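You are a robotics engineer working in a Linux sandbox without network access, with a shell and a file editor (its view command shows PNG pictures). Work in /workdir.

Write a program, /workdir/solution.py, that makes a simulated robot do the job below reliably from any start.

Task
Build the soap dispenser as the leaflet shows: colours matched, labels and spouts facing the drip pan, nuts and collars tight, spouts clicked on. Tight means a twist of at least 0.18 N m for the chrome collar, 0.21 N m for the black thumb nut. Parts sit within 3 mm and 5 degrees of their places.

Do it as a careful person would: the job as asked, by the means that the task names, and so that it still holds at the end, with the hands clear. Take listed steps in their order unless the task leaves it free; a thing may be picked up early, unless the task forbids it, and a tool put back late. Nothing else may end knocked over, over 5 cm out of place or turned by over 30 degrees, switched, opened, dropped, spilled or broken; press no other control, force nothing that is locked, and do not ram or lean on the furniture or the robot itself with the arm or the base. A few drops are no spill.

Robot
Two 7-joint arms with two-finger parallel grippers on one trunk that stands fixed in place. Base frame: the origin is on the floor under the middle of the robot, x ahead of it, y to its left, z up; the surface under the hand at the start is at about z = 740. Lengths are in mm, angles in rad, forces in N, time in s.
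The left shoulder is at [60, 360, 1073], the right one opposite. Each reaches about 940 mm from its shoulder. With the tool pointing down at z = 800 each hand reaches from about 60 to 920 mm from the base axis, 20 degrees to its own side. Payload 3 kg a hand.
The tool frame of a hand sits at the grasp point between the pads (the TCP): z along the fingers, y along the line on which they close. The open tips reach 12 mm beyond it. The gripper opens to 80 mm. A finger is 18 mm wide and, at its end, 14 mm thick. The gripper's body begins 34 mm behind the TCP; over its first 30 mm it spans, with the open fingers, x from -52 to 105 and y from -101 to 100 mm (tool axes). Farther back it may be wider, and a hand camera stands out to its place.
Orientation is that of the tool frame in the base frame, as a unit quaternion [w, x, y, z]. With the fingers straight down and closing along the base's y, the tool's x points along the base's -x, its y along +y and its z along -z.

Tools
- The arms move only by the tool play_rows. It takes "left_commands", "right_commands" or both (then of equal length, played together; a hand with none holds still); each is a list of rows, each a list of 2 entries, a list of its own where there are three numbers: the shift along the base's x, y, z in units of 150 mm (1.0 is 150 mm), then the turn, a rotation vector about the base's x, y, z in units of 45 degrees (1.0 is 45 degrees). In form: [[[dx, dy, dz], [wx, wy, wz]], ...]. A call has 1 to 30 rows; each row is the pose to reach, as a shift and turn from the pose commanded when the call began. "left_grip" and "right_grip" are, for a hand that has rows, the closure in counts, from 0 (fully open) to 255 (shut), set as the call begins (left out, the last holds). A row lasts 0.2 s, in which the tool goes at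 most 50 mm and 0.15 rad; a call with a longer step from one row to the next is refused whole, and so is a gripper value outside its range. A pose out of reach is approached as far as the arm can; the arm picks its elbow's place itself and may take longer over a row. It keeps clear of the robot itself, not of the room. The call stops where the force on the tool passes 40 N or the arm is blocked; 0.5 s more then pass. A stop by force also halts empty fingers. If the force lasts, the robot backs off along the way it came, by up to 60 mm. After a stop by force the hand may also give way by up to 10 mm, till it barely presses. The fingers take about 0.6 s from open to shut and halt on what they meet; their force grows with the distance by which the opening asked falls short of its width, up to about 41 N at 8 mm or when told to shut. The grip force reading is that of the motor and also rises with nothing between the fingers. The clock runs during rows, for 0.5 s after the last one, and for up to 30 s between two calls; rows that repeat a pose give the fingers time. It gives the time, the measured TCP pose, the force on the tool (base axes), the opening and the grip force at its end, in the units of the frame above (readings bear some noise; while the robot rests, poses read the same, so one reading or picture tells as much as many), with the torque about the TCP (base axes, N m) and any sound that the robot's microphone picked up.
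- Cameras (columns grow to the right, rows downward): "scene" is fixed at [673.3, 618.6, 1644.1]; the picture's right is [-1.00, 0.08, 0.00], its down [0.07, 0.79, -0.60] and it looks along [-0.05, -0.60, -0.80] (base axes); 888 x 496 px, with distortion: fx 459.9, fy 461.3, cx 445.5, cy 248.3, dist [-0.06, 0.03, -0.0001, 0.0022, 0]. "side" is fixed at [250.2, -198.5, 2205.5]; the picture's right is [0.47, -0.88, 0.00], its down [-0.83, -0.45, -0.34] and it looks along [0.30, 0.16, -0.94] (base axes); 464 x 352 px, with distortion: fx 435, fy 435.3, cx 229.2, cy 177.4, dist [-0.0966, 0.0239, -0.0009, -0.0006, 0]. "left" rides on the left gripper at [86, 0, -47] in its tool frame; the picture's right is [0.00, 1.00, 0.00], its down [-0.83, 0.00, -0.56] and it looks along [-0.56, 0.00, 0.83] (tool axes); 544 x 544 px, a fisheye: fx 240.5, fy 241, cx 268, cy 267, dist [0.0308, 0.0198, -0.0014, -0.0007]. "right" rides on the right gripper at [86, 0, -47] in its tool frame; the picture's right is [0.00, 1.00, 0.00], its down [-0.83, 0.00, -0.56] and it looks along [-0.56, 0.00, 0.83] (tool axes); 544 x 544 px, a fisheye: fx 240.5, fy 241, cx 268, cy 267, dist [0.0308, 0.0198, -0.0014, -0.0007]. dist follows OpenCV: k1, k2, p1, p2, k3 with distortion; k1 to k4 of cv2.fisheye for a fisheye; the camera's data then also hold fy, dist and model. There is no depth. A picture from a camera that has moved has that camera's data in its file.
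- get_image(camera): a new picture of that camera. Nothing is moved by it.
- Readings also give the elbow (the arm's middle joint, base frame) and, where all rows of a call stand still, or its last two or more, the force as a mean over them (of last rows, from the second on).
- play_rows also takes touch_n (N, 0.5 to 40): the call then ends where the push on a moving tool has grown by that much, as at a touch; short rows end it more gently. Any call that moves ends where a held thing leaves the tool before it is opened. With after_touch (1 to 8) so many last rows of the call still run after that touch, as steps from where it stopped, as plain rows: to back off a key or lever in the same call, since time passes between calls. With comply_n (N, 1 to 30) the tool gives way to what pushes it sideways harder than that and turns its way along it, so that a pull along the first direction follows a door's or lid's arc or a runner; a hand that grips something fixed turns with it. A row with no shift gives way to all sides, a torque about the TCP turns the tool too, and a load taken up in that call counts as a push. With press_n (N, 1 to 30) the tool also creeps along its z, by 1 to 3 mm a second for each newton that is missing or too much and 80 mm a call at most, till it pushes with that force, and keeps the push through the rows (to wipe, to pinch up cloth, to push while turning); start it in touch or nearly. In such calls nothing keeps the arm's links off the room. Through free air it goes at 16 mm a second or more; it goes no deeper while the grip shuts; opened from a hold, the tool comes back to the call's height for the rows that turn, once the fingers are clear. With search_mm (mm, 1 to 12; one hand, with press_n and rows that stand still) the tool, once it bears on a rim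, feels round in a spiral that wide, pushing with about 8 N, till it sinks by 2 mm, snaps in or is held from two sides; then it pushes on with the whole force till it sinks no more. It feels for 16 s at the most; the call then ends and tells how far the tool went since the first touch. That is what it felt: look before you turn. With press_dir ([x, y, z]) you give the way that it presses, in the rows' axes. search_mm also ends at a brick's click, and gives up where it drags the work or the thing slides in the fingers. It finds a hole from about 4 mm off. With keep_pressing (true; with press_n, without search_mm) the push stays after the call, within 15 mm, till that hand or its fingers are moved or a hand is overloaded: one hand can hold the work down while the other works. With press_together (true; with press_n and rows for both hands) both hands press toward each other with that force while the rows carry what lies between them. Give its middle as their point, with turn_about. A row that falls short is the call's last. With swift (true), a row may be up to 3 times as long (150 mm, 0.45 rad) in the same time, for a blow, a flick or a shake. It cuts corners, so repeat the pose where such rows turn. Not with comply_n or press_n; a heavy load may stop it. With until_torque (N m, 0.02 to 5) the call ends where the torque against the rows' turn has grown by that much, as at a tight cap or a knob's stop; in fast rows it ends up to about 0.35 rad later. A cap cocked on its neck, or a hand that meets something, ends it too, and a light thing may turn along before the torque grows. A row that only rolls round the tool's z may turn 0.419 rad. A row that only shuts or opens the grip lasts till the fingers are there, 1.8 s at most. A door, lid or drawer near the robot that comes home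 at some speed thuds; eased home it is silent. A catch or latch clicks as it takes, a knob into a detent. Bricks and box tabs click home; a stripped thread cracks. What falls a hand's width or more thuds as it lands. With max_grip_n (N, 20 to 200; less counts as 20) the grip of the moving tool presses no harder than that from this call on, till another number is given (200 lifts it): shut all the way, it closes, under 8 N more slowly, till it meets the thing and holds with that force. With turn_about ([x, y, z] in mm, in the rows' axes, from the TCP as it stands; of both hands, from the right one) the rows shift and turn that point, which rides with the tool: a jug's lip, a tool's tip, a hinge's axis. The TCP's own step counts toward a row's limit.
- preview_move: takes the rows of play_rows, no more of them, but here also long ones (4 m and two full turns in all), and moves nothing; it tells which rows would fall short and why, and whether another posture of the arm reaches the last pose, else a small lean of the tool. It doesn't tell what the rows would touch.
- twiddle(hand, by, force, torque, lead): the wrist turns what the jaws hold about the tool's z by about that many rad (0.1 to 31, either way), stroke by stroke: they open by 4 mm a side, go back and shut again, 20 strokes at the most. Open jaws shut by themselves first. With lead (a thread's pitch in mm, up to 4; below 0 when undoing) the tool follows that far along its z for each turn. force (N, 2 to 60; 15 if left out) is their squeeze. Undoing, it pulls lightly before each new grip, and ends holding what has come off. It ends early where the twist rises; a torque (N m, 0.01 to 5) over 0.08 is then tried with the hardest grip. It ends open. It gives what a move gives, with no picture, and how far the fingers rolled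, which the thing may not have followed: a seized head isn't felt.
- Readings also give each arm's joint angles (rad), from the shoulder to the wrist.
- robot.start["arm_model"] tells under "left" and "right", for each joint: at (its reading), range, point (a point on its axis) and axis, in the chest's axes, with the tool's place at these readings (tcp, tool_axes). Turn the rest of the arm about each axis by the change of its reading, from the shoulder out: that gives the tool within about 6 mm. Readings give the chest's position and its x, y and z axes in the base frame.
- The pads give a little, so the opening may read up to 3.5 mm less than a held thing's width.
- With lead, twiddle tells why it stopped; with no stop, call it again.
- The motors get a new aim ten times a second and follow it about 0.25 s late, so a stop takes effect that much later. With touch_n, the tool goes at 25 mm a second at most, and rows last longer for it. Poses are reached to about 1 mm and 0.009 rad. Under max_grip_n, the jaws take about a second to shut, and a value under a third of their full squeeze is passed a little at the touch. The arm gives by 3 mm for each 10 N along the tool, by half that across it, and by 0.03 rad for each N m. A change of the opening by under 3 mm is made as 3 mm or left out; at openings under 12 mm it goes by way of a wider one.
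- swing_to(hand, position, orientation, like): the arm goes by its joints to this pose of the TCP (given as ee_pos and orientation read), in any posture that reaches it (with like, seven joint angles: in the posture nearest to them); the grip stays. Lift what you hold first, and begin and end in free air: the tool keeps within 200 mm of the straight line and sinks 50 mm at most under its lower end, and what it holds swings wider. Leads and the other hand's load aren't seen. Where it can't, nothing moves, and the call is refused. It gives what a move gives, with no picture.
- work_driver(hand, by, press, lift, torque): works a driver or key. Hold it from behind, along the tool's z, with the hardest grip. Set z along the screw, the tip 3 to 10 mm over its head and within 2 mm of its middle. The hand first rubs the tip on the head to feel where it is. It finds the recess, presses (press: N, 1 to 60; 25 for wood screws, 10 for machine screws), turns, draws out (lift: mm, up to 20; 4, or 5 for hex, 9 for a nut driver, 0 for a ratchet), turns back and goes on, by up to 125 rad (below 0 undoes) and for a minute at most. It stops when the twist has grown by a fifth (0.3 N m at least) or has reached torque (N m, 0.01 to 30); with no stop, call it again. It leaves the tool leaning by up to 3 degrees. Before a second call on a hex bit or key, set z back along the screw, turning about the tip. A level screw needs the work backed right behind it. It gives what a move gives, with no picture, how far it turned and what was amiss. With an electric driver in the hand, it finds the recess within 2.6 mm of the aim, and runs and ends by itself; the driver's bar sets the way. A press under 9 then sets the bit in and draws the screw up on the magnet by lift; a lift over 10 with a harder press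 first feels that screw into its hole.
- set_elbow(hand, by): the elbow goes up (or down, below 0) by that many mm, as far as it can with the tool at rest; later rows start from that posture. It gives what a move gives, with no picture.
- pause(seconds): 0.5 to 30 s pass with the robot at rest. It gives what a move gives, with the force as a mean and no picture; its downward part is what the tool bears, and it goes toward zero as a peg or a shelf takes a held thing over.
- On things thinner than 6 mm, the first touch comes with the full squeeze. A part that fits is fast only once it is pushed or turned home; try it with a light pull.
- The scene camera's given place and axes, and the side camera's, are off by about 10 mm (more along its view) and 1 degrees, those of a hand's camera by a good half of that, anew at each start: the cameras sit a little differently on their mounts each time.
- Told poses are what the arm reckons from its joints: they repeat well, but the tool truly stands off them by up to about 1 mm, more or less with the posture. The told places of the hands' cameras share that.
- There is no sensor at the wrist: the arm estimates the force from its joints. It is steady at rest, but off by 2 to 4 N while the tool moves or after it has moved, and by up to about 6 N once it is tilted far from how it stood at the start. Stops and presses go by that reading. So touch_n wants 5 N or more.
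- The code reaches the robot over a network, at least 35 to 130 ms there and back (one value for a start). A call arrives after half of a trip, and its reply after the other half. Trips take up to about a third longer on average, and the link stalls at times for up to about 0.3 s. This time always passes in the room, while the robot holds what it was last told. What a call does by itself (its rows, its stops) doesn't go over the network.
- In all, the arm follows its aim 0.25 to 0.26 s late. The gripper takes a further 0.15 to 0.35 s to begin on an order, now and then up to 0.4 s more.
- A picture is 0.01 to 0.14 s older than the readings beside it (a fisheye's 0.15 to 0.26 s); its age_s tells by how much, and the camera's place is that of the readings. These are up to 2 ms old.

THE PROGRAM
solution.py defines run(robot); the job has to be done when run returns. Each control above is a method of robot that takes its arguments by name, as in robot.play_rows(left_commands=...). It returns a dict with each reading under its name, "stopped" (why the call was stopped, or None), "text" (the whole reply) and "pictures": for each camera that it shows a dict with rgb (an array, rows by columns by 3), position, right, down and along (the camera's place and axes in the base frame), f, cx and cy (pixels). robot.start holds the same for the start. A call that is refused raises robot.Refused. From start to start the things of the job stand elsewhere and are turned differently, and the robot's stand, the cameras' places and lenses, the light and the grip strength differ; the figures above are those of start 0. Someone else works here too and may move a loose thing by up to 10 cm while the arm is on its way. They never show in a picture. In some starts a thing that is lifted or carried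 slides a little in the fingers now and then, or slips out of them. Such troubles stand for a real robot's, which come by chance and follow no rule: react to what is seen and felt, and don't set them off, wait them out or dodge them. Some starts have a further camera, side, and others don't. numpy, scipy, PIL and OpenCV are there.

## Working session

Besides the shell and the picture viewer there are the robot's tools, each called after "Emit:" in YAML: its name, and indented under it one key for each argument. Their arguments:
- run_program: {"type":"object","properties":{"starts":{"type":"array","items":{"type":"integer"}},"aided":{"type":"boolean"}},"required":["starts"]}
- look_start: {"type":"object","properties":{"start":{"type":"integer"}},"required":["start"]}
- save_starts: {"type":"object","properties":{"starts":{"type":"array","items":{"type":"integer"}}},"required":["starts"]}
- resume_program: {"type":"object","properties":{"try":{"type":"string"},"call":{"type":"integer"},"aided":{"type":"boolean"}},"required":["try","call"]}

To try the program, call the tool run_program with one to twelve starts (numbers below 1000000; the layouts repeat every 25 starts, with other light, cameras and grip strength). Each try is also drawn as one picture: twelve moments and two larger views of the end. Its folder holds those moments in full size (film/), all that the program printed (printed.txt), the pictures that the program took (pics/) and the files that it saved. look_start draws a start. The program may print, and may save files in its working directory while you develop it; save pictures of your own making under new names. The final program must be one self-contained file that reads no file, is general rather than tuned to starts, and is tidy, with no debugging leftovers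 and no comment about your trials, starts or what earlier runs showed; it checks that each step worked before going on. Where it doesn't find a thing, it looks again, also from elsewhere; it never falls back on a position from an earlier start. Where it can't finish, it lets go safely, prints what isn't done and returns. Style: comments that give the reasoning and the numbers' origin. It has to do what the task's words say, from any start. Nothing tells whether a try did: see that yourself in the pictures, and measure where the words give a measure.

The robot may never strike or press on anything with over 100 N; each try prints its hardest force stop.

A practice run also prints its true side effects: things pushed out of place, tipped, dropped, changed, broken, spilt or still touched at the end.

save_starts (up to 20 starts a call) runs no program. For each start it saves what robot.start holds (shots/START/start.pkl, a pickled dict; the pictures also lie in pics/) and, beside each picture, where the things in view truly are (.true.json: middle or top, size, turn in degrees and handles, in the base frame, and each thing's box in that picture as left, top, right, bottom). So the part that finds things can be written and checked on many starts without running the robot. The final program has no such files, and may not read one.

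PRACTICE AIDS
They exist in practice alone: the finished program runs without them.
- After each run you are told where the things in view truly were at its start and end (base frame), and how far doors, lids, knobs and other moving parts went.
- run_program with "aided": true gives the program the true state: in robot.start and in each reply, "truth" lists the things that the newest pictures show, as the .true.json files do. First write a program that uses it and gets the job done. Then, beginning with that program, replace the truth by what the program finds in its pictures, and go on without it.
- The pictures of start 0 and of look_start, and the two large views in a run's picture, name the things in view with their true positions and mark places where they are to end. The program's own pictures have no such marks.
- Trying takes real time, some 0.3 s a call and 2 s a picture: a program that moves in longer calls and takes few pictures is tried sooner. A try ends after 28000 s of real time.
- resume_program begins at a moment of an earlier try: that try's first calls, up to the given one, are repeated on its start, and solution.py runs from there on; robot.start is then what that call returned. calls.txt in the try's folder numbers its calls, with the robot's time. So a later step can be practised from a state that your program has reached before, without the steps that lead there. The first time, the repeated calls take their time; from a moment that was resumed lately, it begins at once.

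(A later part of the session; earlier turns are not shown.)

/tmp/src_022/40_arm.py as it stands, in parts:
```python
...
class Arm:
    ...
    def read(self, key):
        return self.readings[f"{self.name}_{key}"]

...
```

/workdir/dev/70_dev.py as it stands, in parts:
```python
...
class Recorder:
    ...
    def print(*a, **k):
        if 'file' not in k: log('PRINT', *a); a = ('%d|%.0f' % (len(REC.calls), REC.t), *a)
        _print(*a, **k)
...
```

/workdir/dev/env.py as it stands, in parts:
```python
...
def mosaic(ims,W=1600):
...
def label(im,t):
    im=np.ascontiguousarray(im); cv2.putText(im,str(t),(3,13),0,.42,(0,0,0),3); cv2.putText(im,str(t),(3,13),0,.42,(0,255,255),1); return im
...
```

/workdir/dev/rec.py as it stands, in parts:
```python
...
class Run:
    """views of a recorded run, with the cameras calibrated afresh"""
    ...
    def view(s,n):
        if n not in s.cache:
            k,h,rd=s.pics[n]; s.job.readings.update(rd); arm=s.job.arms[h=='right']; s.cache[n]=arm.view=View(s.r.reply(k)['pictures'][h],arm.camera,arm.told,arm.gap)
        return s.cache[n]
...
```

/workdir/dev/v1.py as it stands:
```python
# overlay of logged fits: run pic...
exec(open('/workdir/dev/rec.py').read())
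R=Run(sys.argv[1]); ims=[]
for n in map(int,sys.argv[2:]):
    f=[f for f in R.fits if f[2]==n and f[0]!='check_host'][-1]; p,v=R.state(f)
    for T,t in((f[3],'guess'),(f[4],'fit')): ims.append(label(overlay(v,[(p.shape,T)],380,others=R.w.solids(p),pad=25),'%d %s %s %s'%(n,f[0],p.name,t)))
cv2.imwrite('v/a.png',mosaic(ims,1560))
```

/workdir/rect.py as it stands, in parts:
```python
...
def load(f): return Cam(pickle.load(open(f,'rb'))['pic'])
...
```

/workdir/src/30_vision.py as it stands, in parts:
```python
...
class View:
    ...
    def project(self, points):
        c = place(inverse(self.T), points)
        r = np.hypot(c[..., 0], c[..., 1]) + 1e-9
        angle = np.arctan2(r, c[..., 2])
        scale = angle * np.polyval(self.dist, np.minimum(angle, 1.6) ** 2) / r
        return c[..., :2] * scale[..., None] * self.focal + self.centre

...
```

```bash
cd /workdir && grep EXP runs/023_start23/log.txt; for s in 1 2 6; do echo == $s; grep -v '^[0-9|]*     [lr] ' runs/023_start$s/log.txt | grep 'EXP\|PLAN\|SEARCH\|LAY\|PRINT' | tail -n +2 | cut -c1-170 | head -48; done
```

```text
196|366 EXP rolled 0 yaw -0.6 e0.57
202|374 EXP rolled 4 yaw -4.3 e0.64
208|383 EXP rolled 4 yaw -9.0 e0.60
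214|391 EXP rolled -4 yaw -4.8 e0.63
220|400 EXP rolled -4 yaw -0.7 e0.61
226|409 EXP rolled 8 yaw -10.3 e0.60
232|418 EXP rolled -8 yaw -1.5 e0.60
238|427 EXP rolled -8 yaw 6.8 e0.59
244|436 EXP rolled 12 yaw -6.4 e0.63
250|445 EXP rolled -3 yaw -2.4 e0.57
256|454 EXP rolled -3 yaw 0.6 e0.56
262|462 EXP rolled 2 yaw -1.4 e0.56
268|471 EXP rolled 2 yaw -3.9 e0.55
== 1
50|109 SEARCH inspect 3s collar 590.7,-58.2,765.1 t112 e0.63 tru 189.3,405.2,-16.1
50|109 PLAN collar 590.7,-58.2,765.1 t112 aside left lean 43>45 w34/50 to 630.6,-270.0 cost 18.8
59|132 PRINT collar: the jaws shut to 0.0 mm, not 34
74|156 SEARCH review 5s collar 600.4,-9.9,769.0 t90 e0.54 tru 179.6,356.9,-20.0
83|184 SEARCH inspect 1s collar None
83|184 PRINT collar: it is not where it was
94|204 SEARCH review 5s collar None
129|264 SEARCH search_table 4s collar 578.0,272.5,754.2 t21 e0.68 tru 202.0,74.5,-5.2
138|291 SEARCH inspect 1s collar 578.0,272.6,754.2 t20 e0.73 tru 202.0,74.4,-5.2
138|291 PLAN collar 578.0,272.6,754.2 t20 aside right lean 20>0 w34/50 to 634.1,-270.0 cost 8.0
176|374 EXP laid 1 -0.0,0.0,-1.0,634.4,-0.0,1.0,0.0,-206.0,1.0,0.0,0.0,764.9,0.0,0.0,0.0,1.0 truth 849.0,309.0,757.0 t0 pic 58
185|397 SEARCH inspect 2s collar 626.0,-207.3,765.0 t90 e0.47 tru 223.0,516.3,-8.0
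185|397 EXP seen 1.0,0.0,-0.0,765.0
209|448 EXP laid 2 -0.5,-0.9,0.0,626.3,-0.9,0.5,-0.0,-286.8,0.0,-0.0,-1.0,765.0,0.0,0.0,0.0,1.0 truth 849.0,309.0,757.0 t0 pic 66
215|462 SEARCH inspect 1s collar 625.7,-287.4,756.5 t180 e0.47 tru 223.3,596.4,0.5
215|462 EXP seen -0.0,-0.0,-1.0,765.0
215|462 PLAN collar 625.7,-287.4,756.5 t180 aside right lean 42>48 w34/50 to 593.9,146.0 cost 32.4
229|498 EXP now 1.0,0.1,-0.0,765.0 truth 780.0,347.0,749.0 t0
236|514 SEARCH inspect 1s collar 604.0,143.8,765.0 t90 e0.66 tru 176.0,203.2,-16.0
236|514 PLAN collar 604.0,143.8,765.0 t90 aside left lean 14>52 w34/50 to 630.8,-206.9 cost 16.5
252|549 EXP now 0.0,-0.0,1.0,748.0 truth 849.0,309.0,757.0 t0
260|568 SEARCH inspect 1s collar 630.0,-207.0,756.6 t0 e0.80 tru 219.0,516.0,0.4
260|568 EXP end -0.0,-0.0,1.0,748.1 truth 849.0,309.0,757.0 t0
262|577 PRINT Not done: bar, green tile, orange tile, purple tile, pump, pump, pump, green flask, orange flask, purple flask, pan, grid, green spout, orange spout, purple
== 2
45|68 PLAN collar 691.9,169.4,756.5 t0 aside left lean 0>0 w34/50 to 634.8,-157.5 cost 6.1
80|174 EXP laid 1 -0.0,0.0,-1.0,643.2,-0.0,1.0,0.0,-158.0,1.0,0.0,-0.0,765.0,0.0,0.0,0.0,1.0 truth 635.0,-160.0,765.0 t90 pic 24
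90|201 SEARCH inspect 1s collar None
90|201 EXP trouble it is not where it was
100|229 SEARCH inspect 2s collar None
100|229 EXP trouble it is not where it was
113|254 SEARCH review 5s collar None
146|315 SEARCH search_table 5s collar 664.9,-279.1,765.0 t90 e0.67 tru -29.9,119.1,0.0
146|315 LAY none
158|353 SEARCH inspect 2s collar 678.2,-283.0,771.2 t91 e0.54 tru -43.2,123.0,-6.2
158|353 PLAN collar 678.2,-283.0,771.2 t91 aside right lean 29>38 w34/50 to 646.1,-108.6 cost 17.5
166|372 EXP trouble the jaws shut to 0.0 mm, not 34
178|394 SEARCH review 5s collar 678.9,-271.3,765.0 t90 e0.52 tru -43.9,111.3,-0.0
178|394 LAY none
188|429 SEARCH inspect 2s collar 668.7,-285.9,771.6 t91 e0.70 tru -33.7,125.9,-6.6
188|429 PLAN collar 668.7,-285.9,771.6 t91 aside right lean 32>38 w34/44 to 639.5,-108.6 cost 21.4
195|446 EXP trouble the jaws shut to 0.0 mm, not 34
205|462 SEARCH review 4s collar 667.6,-258.3,765.0 t90 e0.53 tru -32.6,98.3,0.0
217|497 EXP laid 2 -0.2,0.0,-1.0,676.0,-1.0,-0.0,0.2,-259.7,-0.0,1.0,0.0,765.0,0.0,0.0,0.0,1.0 truth 635.0,-160.0,765.0 t90 pic 71
229|527 SEARCH inspect 1s collar 682.6,-263.7,773.1 t95 e0.55 tru -47.6,103.7,-8.1
229|527 EXP seen -0.0,1.0,-0.1,773.8
229|527 PLAN collar 682.6,-263.7,773.1 t95 aside right lean 36>38 w34/50 to 639.5,-108.6 cost 19.7
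236|542 EXP trouble the jaws shut to 0.0 mm, not 34
245|557 SEARCH review 3s collar 674.0,-270.9,765.0 t90 e0.54 tru -39.0,110.9,0.0
257|592 SEARCH inspect 2s collar 674.2,-274.9,765.0 t90 e0.73 tru -39.2,114.9,0.0
257|592 PLAN collar 674.2,-274.9,765.0 t90 aside None
257|592 PLAN collar 674.2,-274.9,765.0 t90 aside right lean 28>38 w34/50 to 646.1,-108.6 cost 16.3
257|592 PLAN collar 674.2,-274.9,765.0 t90 aside None
257|592 PLAN collar 674.2,-274.9,765.0 t90 aside None
257|592 PLAN collar 674.2,-274.9,765.0 t90 aside right lean 28>38 w34/50 to 646.1,-108.6 cost 16.3
257|592 PLAN collar 674.2,-274.9,765.0 t90 aside right lean 28>38 w34/50 to 646.1,-108.6 cost 16.3
257|592 PLAN grid 665.1,-323.0,757.9 t0 aside right lean 7>7 w4/16 to 690.8,162.5 cost 9.6
257|592 PLAN grid 665.1,-323.0,757.9 t0 aside right lean 7>7 w4/16 to 690.8,162.5 cost 9.6
269|619 EXP now -0.0,1.0,0.0,765.0 truth 635.0,-160.0,765.0 t90
269|619 PLAN collar 674.2,-274.9,765.0 t90 aside right lean 28>38 w34/50 to 646.1,-108.6 cost 16.3
276|633 EXP trouble the jaws shut to 0.0 mm, not 34
286|650 SEARCH review 4s collar None
322|715 SEARCH search_table 4s collar 716.7,204.2,771.2 t91 e0.80 tru 56.3,-54.2,-14.2
331|742 SEARCH inspect 2s collar None
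331|742 EXP trouble it is not where it was
343|774 SEARCH review 3s collar 807.0,403.7,756.2 t63 e0.70 tru -34.0,-253.7,0.8
349|788 SEARCH inspect 1s collar None
349|788 EXP trouble it is not where it was
    j.inspect(part); log('EXP end', f1(part.T[2]), tr(part))
== 6
43|63 PLAN collar 705.2,297.2,756.5 t0 aside left lean 0>0 w34/50 to 683.3,146.2 cost 7.8
79|168 EXP laid 1 -0.0,0.5,-0.9,650.4,0.0,-0.9,-0.5,86.9,-1.0,-0.0,-0.0,765.0,0.0,0.0,0.0,1.0 truth 638.0,79.0,765.0 t90 pic 24
88|193 SEARCH inspect 3s collar 680.6,24.1,768.6 t68 e0.45 tru -42.6,54.9,-3.6
88|193 EXP seen -0.1,0.9,0.4,765.4
88|193 LAY none
88|193 PLAN collar 680.6,24.1,768.6 t68 aside left lean 20>24 w34/50 to 748.2,238.8 cost 14.4
98|219 EXP trouble the jaws shut to 0.0 mm, not 34
110|240 SEARCH review 5s collar None
143|298 SEARCH search_table 7s collar 666.8,-50.2,764.2 t68 e0.75 tru -28.8,129.2,0.8
143|298 LAY none
150|323 SEARCH inspect 2s collar 635.1,-94.2,769.0 t90 e0.47 tru 2.9,173.2,-4.0
150|323 PLAN collar 635.1,-94.2,769.0 t90 aside right lean 41>25 w34/50 to 672.3,128.5 cost 16.5
157|338 EXP trouble the jaws shut to 0.0 mm, not 34
169|361 SEARCH review 5s collar None
202|417 SEARCH search_table 8s collar 634.9,-262.9,765.0 t90 e0.62 tru 3.1,341.9,0.0
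214|462 SEARCH inspect 2s collar 629.3,-270.2,772.4 t88 e0.45 tru 8.7,349.2,-7.4
225|493 EXP laid 2 0.1,-0.0,1.0,620.8,1.0,0.0,-0.1,-269.7,-0.0,1.0,0.0,772.1,0.0,0.0,0.0,1.0 truth 638.0,79.0,765.0 t90 pic 78
236|521 SEARCH inspect 3s collar 627.3,-284.2,765.0 t90 e0.57 tru 10.7,363.2,0.0
236|521 EXP seen 0.0,1.0,0.0,765.0
236|521 PLAN collar 627.3,-284.2,765.0 t90 aside None
236|521 PLAN collar 627.3,-284.2,765.0 t90 aside left lean 55>23 w34/50 to 685.0,145.7 cost 16.3
236|521 PLAN collar 627.3,-284.2,765.0 t90 aside None
236|521 PLAN collar 627.3,-284.2,765.0 t90 aside left lean 55>23 w34/50 to 685.0,145.7 cost 16.3
236|521 PLAN grid 628.1,-320.0,758.0 t0 aside right lean 0>0 w4/16 to 723.3,-317.8 cost 13.9
236|521 PLAN collar 627.3,-284.2,765.0 t90 aside None
236|521 PLAN grid 628.1,-320.0,758.0 t0 aside right lean 0>0 w4/16 to 723.3,-317.8 cost 13.9
248|552 EXP now 0.0,1.0,0.0,765.0 truth 638.0,79.0,765.0 t90
248|552 PLAN collar 627.3,-284.2,765.0 t90 aside left lean 55>23 w34/50 to 685.0,145.7 cost 16.3
256|570 EXP trouble the jaws shut to 0.0 mm, not 34
267|592 SEARCH review 4s collar 694.3,-270.6,765.0 t90 e0.56 tru -56.3,349.6,0.0
279|628 SEARCH inspect 2s collar 687.7,-270.1,765.0 t90 e0.57 tru -49.7,349.1,0.0
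279|628 PLAN collar 687.7,-270.1,765.0 t90 aside right lean 28>38 w34/50 to 645.8,79.7 cost 18.6
286|645 EXP trouble the jaws shut to 0.0 mm, not 34
298|664 SEARCH review 4s collar 716.1,-291.4,765.0 t90 e0.56 tru -78.1,370.4,0.0
309|702 SEARCH inspect 2s collar None
309|702 EXP trouble it is not where it was
324|736 SEARCH review 4s collar 750.1,-349.6,771.3 t92 e0.58 tru -112.1,428.6,-6.3
331|758 SEARCH inspect 3s collar 701.7,-301.6,765.0 t90 e0.58 tru -63.7,380.6,0.0
331|758 PLAN collar 701.7,-301.6,765.0 t90 aside None
331|758 PLAN collar 701.7,-301.6,765.0 t90 aside right lean 35>31 w34/50 to 640.9,79.7 cost 17.5
331|758 PLAN collar 701.7,-301.6,765.0 t90 aside None
331|758 PLAN collar 701.7,-301.6,765.0 t90 aside None
331|758 PLAN collar 701.7,-301.6,765.0 t90 aside right lean 35>31 w34/50 to 640.9,79.7 cost 16.5
331|758 PLAN collar 701.7,-301.6,765.0 t90 aside right lean 35>31 w34/50 to 640.9,79.7 cost 16.5
331|758 PLAN grid 723.6,-318.0,758.0 t0 aside right lean 7>7 w39/51 to 619.3,-333.8 cost 24.4
331|758 PLAN grid 723.6,-318.0,758.0 t0 aside right lean 7>7 w39/51 to 619.3,-333.8 cost 24.4
345|792 EXP now -0.4,0.9,0.0,765.0 truth 638.0,79.0,765.0 t90
355|819 SEARCH inspect 1s collar None
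```

```bash
cd /workdir && python dev/v1.py 022_start23 133 135 167 && grep ' roll ' runs/023_start23/log.txt | tail -13 | cut -c1-140; grep -B1 ' roll ' runs/023_start23/log.txt | grep grip | tail -13 | cut -c1-140
```

```text
193|363     r roll 1 783.9,-132.6,905.0 d 0.0,0.1,0.1 a0.1 F -1.0,0.5,-0.7 Mz0.16 j0.227 q0.4,0.9,-0.2,0.2 g23.6/25  
199|372     r roll 2 783.3,-132.0,904.9 d -0.1,0.2,0.1 a0.6 F -0.1,0.8,-0.1 Mz0.20 j0.295 q0.4,0.9,-0.2,0.2 g23.6/25  pop
205|380     r roll 2 784.0,-132.4,905.6 d -0.1,0.4,-0.1 a0.1 F 0.8,0.4,-2.4 Mz0.10 j0.300 q0.4,0.9,-0.2,0.2 g23.5/25  pop
211|389     r roll 2 784.2,-132.8,905.4 d 0.0,0.1,-0.0 a0.6 F 0.7,0.0,-1.2 Mz0.08 j0.164 q0.4,0.9,-0.2,0.2 g23.3/25  
217|397     r roll 2 783.7,-132.0,905.6 d -0.0,-0.2,-0.1 a0.3 F 0.9,1.0,-0.4 Mz0.07 j0.166 q0.4,0.9,-0.2,0.2 g23.5/25  pop
223|406     r roll 4 783.8,-131.8,905.4 d 0.5,-0.5,0.1 a0.2 F -0.4,0.2,-1.1 Mz0.08 j0.361 q0.4,0.9,-0.2,0.2 g23.5/25  
229|415     r roll 4 784.6,-132.5,905.1 d 0.2,-0.4,0.0 a0.1 F 1.2,0.4,-1.2 Mz0.10 j0.112 q0.4,0.9,-0.2,0.1 g23.3/25  
235|424     r roll 4 783.6,-132.9,904.8 d 0.3,-0.7,0.3 a0.2 F 0.0,0.1,-1.7 Mz-0.02 j0.091 q0.4,0.9,-0.2,0.2 g23.6/25  
241|433     r roll 6 783.7,-132.4,905.4 d -0.1,0.4,-0.0 a0.4 F 0.0,0.7,-0.8 Mz0.01 j0.431 q0.5,0.9,-0.2,0.2 g23.4/25  
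247|442     r roll 2 783.5,-131.4,905.6 d -0.3,0.6,0.2 a0.2 F 0.9,0.8,-1.3 Mz0.05 j0.190 q0.4,0.9,-0.2,0.1 g23.4/25  
253|451     r roll 2 784.2,-132.2,905.5 d 0.0,0.1,-0.0 a0.2 F 2.3,0.8,-1.2 Mz0.08 j0.175 q0.4,0.9,-0.2,0.2 g23.5/25  
259|459     r roll 1 783.4,-132.3,904.8 d 0.0,0.0,0.0 a0.3 F 2.1,0.2,-2.0 Mz0.19 j0.264 q0.4,0.9,-0.2,0.2 g23.6/25  
265|468     r roll 1 784.0,-132.9,904.9 d 0.0,-0.1,0.1 a0.3 F -1.1,0.9,1.2 Mz0.31 j0.260 q0.4,0.9,-0.2,0.2 g23.6/25  
192|362     r grip 1 783.9,-132.7,904.9 d -0.1,-0.1,-0.9 a0.5 F -1.0,0.4,-0.6 Mz0.17 j0.227 q0.4,0.9,-0.2,0.2 g23.6/25  
198|371     r grip 1 783.4,-132.2,904.8 d -0.2,-0.0,-0.2 a0.6 F 1.1,-0.6,-1.3 Mz0.05 j0.230 q0.4,0.9,-0.2,0.2 g23.6/25  
204|379     r grip 1 784.1,-132.8,905.7 d 0.0,0.0,0.1 a0.0 F 0.2,0.9,-0.7 Mz0.01 j0.234 q0.4,0.9,-0.2,0.2 g23.5/25  
210|388     r grip 1 784.2,-132.9,905.4 d 0.1,0.1,0.1 a0.6 F 0.5,-0.2,-1.1 Mz0.18 j0.218 q0.4,0.9,-0.2,0.2 g23.3/26  
216|396     r grip 1 783.7,-131.8,905.7 d 0.0,0.0,0.1 a0.1 F 0.7,0.1,-1.1 Mz0.13 j0.227 q0.4,0.9,-0.2,0.2 g23.5/25  
222|405     r grip 1 783.3,-131.3,905.3 d -0.6,0.9,0.4 a0.0 F 0.5,-0.5,0.5 Mz0.11 j0.232 q0.4,0.9,-0.2,0.2 g23.5/25  
228|414     r grip 1 784.4,-132.1,905.1 d -0.0,-0.1,-0.2 a0.0 F 2.6,-0.2,-3.1 Mz0.12 j0.239 q0.4,0.9,-0.2,0.1 g23.3/25  
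234|423     r grip 1 783.3,-132.2,904.5 d 0.0,-0.1,0.1 a0.0 F 0.4,0.8,-0.6 Mz0.09 j0.218 q0.4,0.9,-0.2,0.2 g23.6/25  
240|432     r grip 1 783.8,-132.8,905.4 d 0.0,0.1,-0.0 a0.0 F 1.1,1.6,-3.1 Mz0.10 j0.229 q0.4,0.9,-0.2,0.2 g23.4/25  
246|441     r grip 1 783.8,-132.0,905.4 d -0.2,0.1,-0.4 a0.0 F -0.1,-0.9,-0.7 Mz-0.05 j0.237 q0.4,0.9,-0.2,0.2 g23.4/25  
252|450     r grip 1 784.2,-132.3,905.5 d 0.2,-0.4,0.2 a0.6 F 1.7,0.8,-2.5 Mz-0.09 j0.227 q0.4,0.9,-0.2,0.2 g23.5/25  
258|459     r grip 1 783.4,-132.3,904.8 d -0.2,-0.0,-0.1 a0.0 F 1.8,-1.6,-1.4 Mz0.21 j0.229 q0.4,0.9,-0.2,0.2 g23.6/25  
264|467     r grip 1 784.0,-132.8,904.8 d -0.0,-0.0,-0.1 a0.0 F 0.5,0.0,-1.3 Mz0.10 j0.232 q0.4,0.9,-0.2,0.2 g23.6/25  
```

View /workdir/v/a.png

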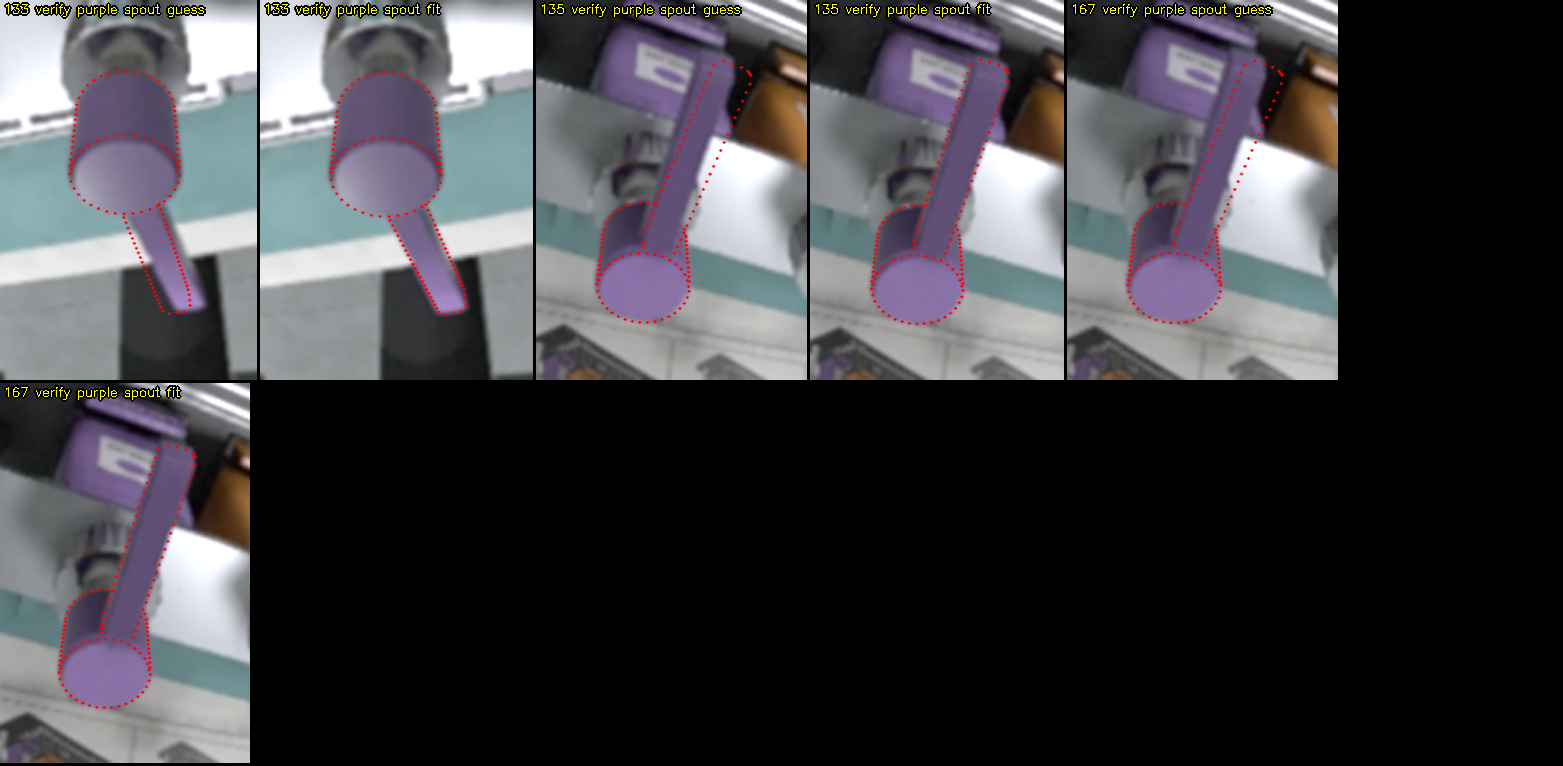

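```bash
cd /workdir && python - <<'EOF'
import pickle,glob
d=pickle.load(open('/workdir/runs/023_start23/rec.pkl','rb'))
for j,(n,kw,r) in enumerate(d['calls']):
    if isinstance(r,dict) and r.get('heard'): print(j+1,n,r['t'],repr(r['heard']),len(kw.get('right_commands',kw.get('left_commands',[]))),kw.get('right_grip'),kw.get('touch_n'),r['right_ee_pos'])
EOF
grep -l ' pop' runs/*/log.txt; grep -h ' pop' runs/0{1,2}*/log.txt | cut -c1-160; awk -F'|' '$1>=178 && $1<=192' runs/023_start23/log.txt | cut -c1-170
```

```text
175 play_rows 330.6 'snap' 7 None 24 [783.1, -132.4, 909.9]
199 play_rows 371.6 'pop' 2 None None [783.3, -132.0, 904.7]
200 play_rows 372.7 'snap' 1 128 None [783.2, -131.9, 904.7]
205 play_rows 380.1 'pop' 2 None None [784.0, -132.4, 905.4]
206 play_rows 381.2 'snap' 1 128 None [784.0, -132.4, 905.3]
217 play_rows 397.1 'pop' 2 None None [783.7, -132.0, 905.4]
runs/020_start16/log.txt
runs/021_start15/log.txt
runs/021_start22/log.txt
runs/022_start22/log.txt
runs/023_start23/log.txt
173|319     r roll 5 784.5,-60.9,905.6 d -0.2,0.1,0.9 a0.4 F 0.5,2.8,1.0 Mz-0.13 j0.660 q0.2,1.0,0.3,-0.2 g23.4/30  pop
828|1607     r grip 1 784.8,-108.1,909.7 d 0.1,-0.0,-0.1 a0.4 F 3.6,1.0,-1.0 Mz-0.02 j-0.030 q0.3,0.9,0.1,-0.1 g23.0/29  pop
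632|1207     l grip 1 783.4,40.5,910.7 d -0.1,-0.1,-0.5 a0.6 F -0.7,0.7,1.4 Mz0.25 j0.216 q0.3,1.0,0.2,-0.2 g23.0/33  pop
811|1555     l grip 1 784.1,39.7,910.3 d -0.0,0.1,0.0 a0.0 F -0.2,0.7,0.9 Mz0.17 j0.194 q0.3,1.0,0.2,-0.2 g23.1/33  pop
199|372     r roll 2 783.3,-132.0,904.9 d -0.1,0.2,0.1 a0.6 F -0.1,0.8,-0.1 Mz0.20 j0.295 q0.4,0.9,-0.2,0.2 g23.6/25  pop
205|380     r roll 2 784.0,-132.4,905.6 d -0.1,0.4,-0.1 a0.1 F 0.8,0.4,-2.4 Mz0.10 j0.300 q0.4,0.9,-0.2,0.2 g23.5/25  pop
217|397     r roll 2 783.7,-132.0,905.6 d -0.0,-0.2,-0.1 a0.3 F 0.9,1.0,-0.4 Mz0.07 j0.166 q0.4,0.9,-0.2,0.2 g23.5/25  pop
178|333   fit verify pspout e0.60 d -0.7,0.4,0.0 r 0.0,-0.0,-1.0  pic 37
178|333 REVIEW 
179|338     r travel 16 749.2,-59.7,899.9 d 0.0,0.5,-0.1 a0.1 F 0.8,-1.0,-2.4 Mz-0.02 j1.447 q0.4,0.8,-0.0,0.0 g80.0/0  
181|341     r travel 15 749.3,-60.2,944.3 d 0.1,0.0,-0.7 a0.2 F 1.2,0.6,-2.4 Mz0.01 j-0.031 q0.3,0.8,0.2,-0.2 g80.0/0  
183|344     r travel 13 749.3,-60.0,900.3 d 0.1,0.2,0.3 a0.2 F -1.6,0.0,-0.9 Mz0.11 j-1.497 q0.1,0.9,0.5,-0.4 g80.0/0  
185|346 ELBOW right 0.46>0.34 None
186|350     r travel 18 788.5,-37.5,900.3 d 0.4,0.2,0.3 a0.1 F -1.2,-0.1,-1.5 Mz0.08 j-3.100 q0.2,1.1,0.5,-0.5 g80.0/0  
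187|350   base confirm e0.48 d -0.4,0.2 r-0.07 783.4,-60.0 pic 41
187|350   fit confirm bar e0.93 d -0.6,0.3,-0.1 r -0.0,-0.0,-0.0 tru -0.4,-0.4,-0.5 pic 41
187|350   fit confirm pflask e0.63 d 0.2,0.1,0.1 r 0.0,0.1,-0.8 tru -0.8,0.3,-0.7 pic 41
187|350   fit confirm pan e0.84 d -0.5,0.3,-0.0 r 0.0,-0.0,0.1 tru 0.2,2.3,0.1 pic 41
187|350 SEARCH review 0s 
187|350 LABEL gtile 0.0,0.0,0.0,0.0,0.0,0.0,0.0,0.0
187|350 LABEL otile 0.0,0.0,0.0,0.0,0.0,0.0,0.0,0.0
187|350 LABEL ptile 0.0,0.0,0.0,0.0,0.0,0.0,0.0,0.0
188|352 ELBOW right 0.53>0.34 None
189|358     r travel 30 783.5,-132.5,954.7 d -0.2,-0.1,-0.4 a0.5 F -0.7,1.8,-1.3 Mz0.06 j0.222 q0.4,0.8,-0.2,0.2 g40.0/0  
191|361     r line 10 784.0,-132.6,905.8 d 0.3,-0.2,0.7 a0.2 F -0.3,-0.2,-1.4 Mz0.09 j0.225 q0.4,0.9,-0.2,0.2 g40.0/0  
192|362     r grip 1 783.9,-132.7,904.9 d -0.1,-0.1,-0.9 a0.5 F -1.0,0.4,-0.6 Mz0.17 j0.227 q0.4,0.9,-0.2,0.2 g23.6/25  
```

```bash
cd /workdir && cat > dev/k1.py <<'EOF'
exec(open('/workdir/dev/rec.py').read())
ims=[]
for run,pics,c in (('023_start2',(22,23,24),(635,-160,765)),('023_start6',(22,23,24),(638,79,765)),('023_start1',(56,57,58),(626,-207,765)),('023_start1',(64,65,66,67,68,69),(625.7,-287.4,757))):
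    R=Run(run)
    for n in pics:
        v=R.view(n); u=v.project(np.array(c,float)); r=int(26*240/np.linalg.norm(v.eye-c)*1.25)
        im=cv2.getRectSubPix(np.clip(v.image,0,255).astype(np.uint8),(2*r,2*r),tuple(map(float,u)))
        ims.append(label(cv2.resize(im[...,::-1],(300,300),interpolation=cv2.INTER_CUBIC),'%s %d'%(run[4:],n)))
cv2.imwrite('v/a.png',mosaic(ims,1520))
EOF
python dev/k1.py; grep -h 'fit verify .spout' runs/022_*/log.txt | awk '{split($9,a,","); printf "%s ", a[3]}'
```

```text
0.2 2.2 1.2 1.2 0.1 -0.0 0.0 1.6 2.0 -0.4 2.3 -0.3 -0.7 1.3 1.1 0.6 3.2 -0.2 -0.0 -1.2 1.2 4.2 3.7 3.8 3.6 3.6 3.8 3.8 3.7 3.6 3.6 3.8 3.6 3.5 3.9 3.5 3.6 3.7 3.7 -0.1 0.8 0.9 -1.2 0.3 -0.1 -0.8 0.8 0.0 
```

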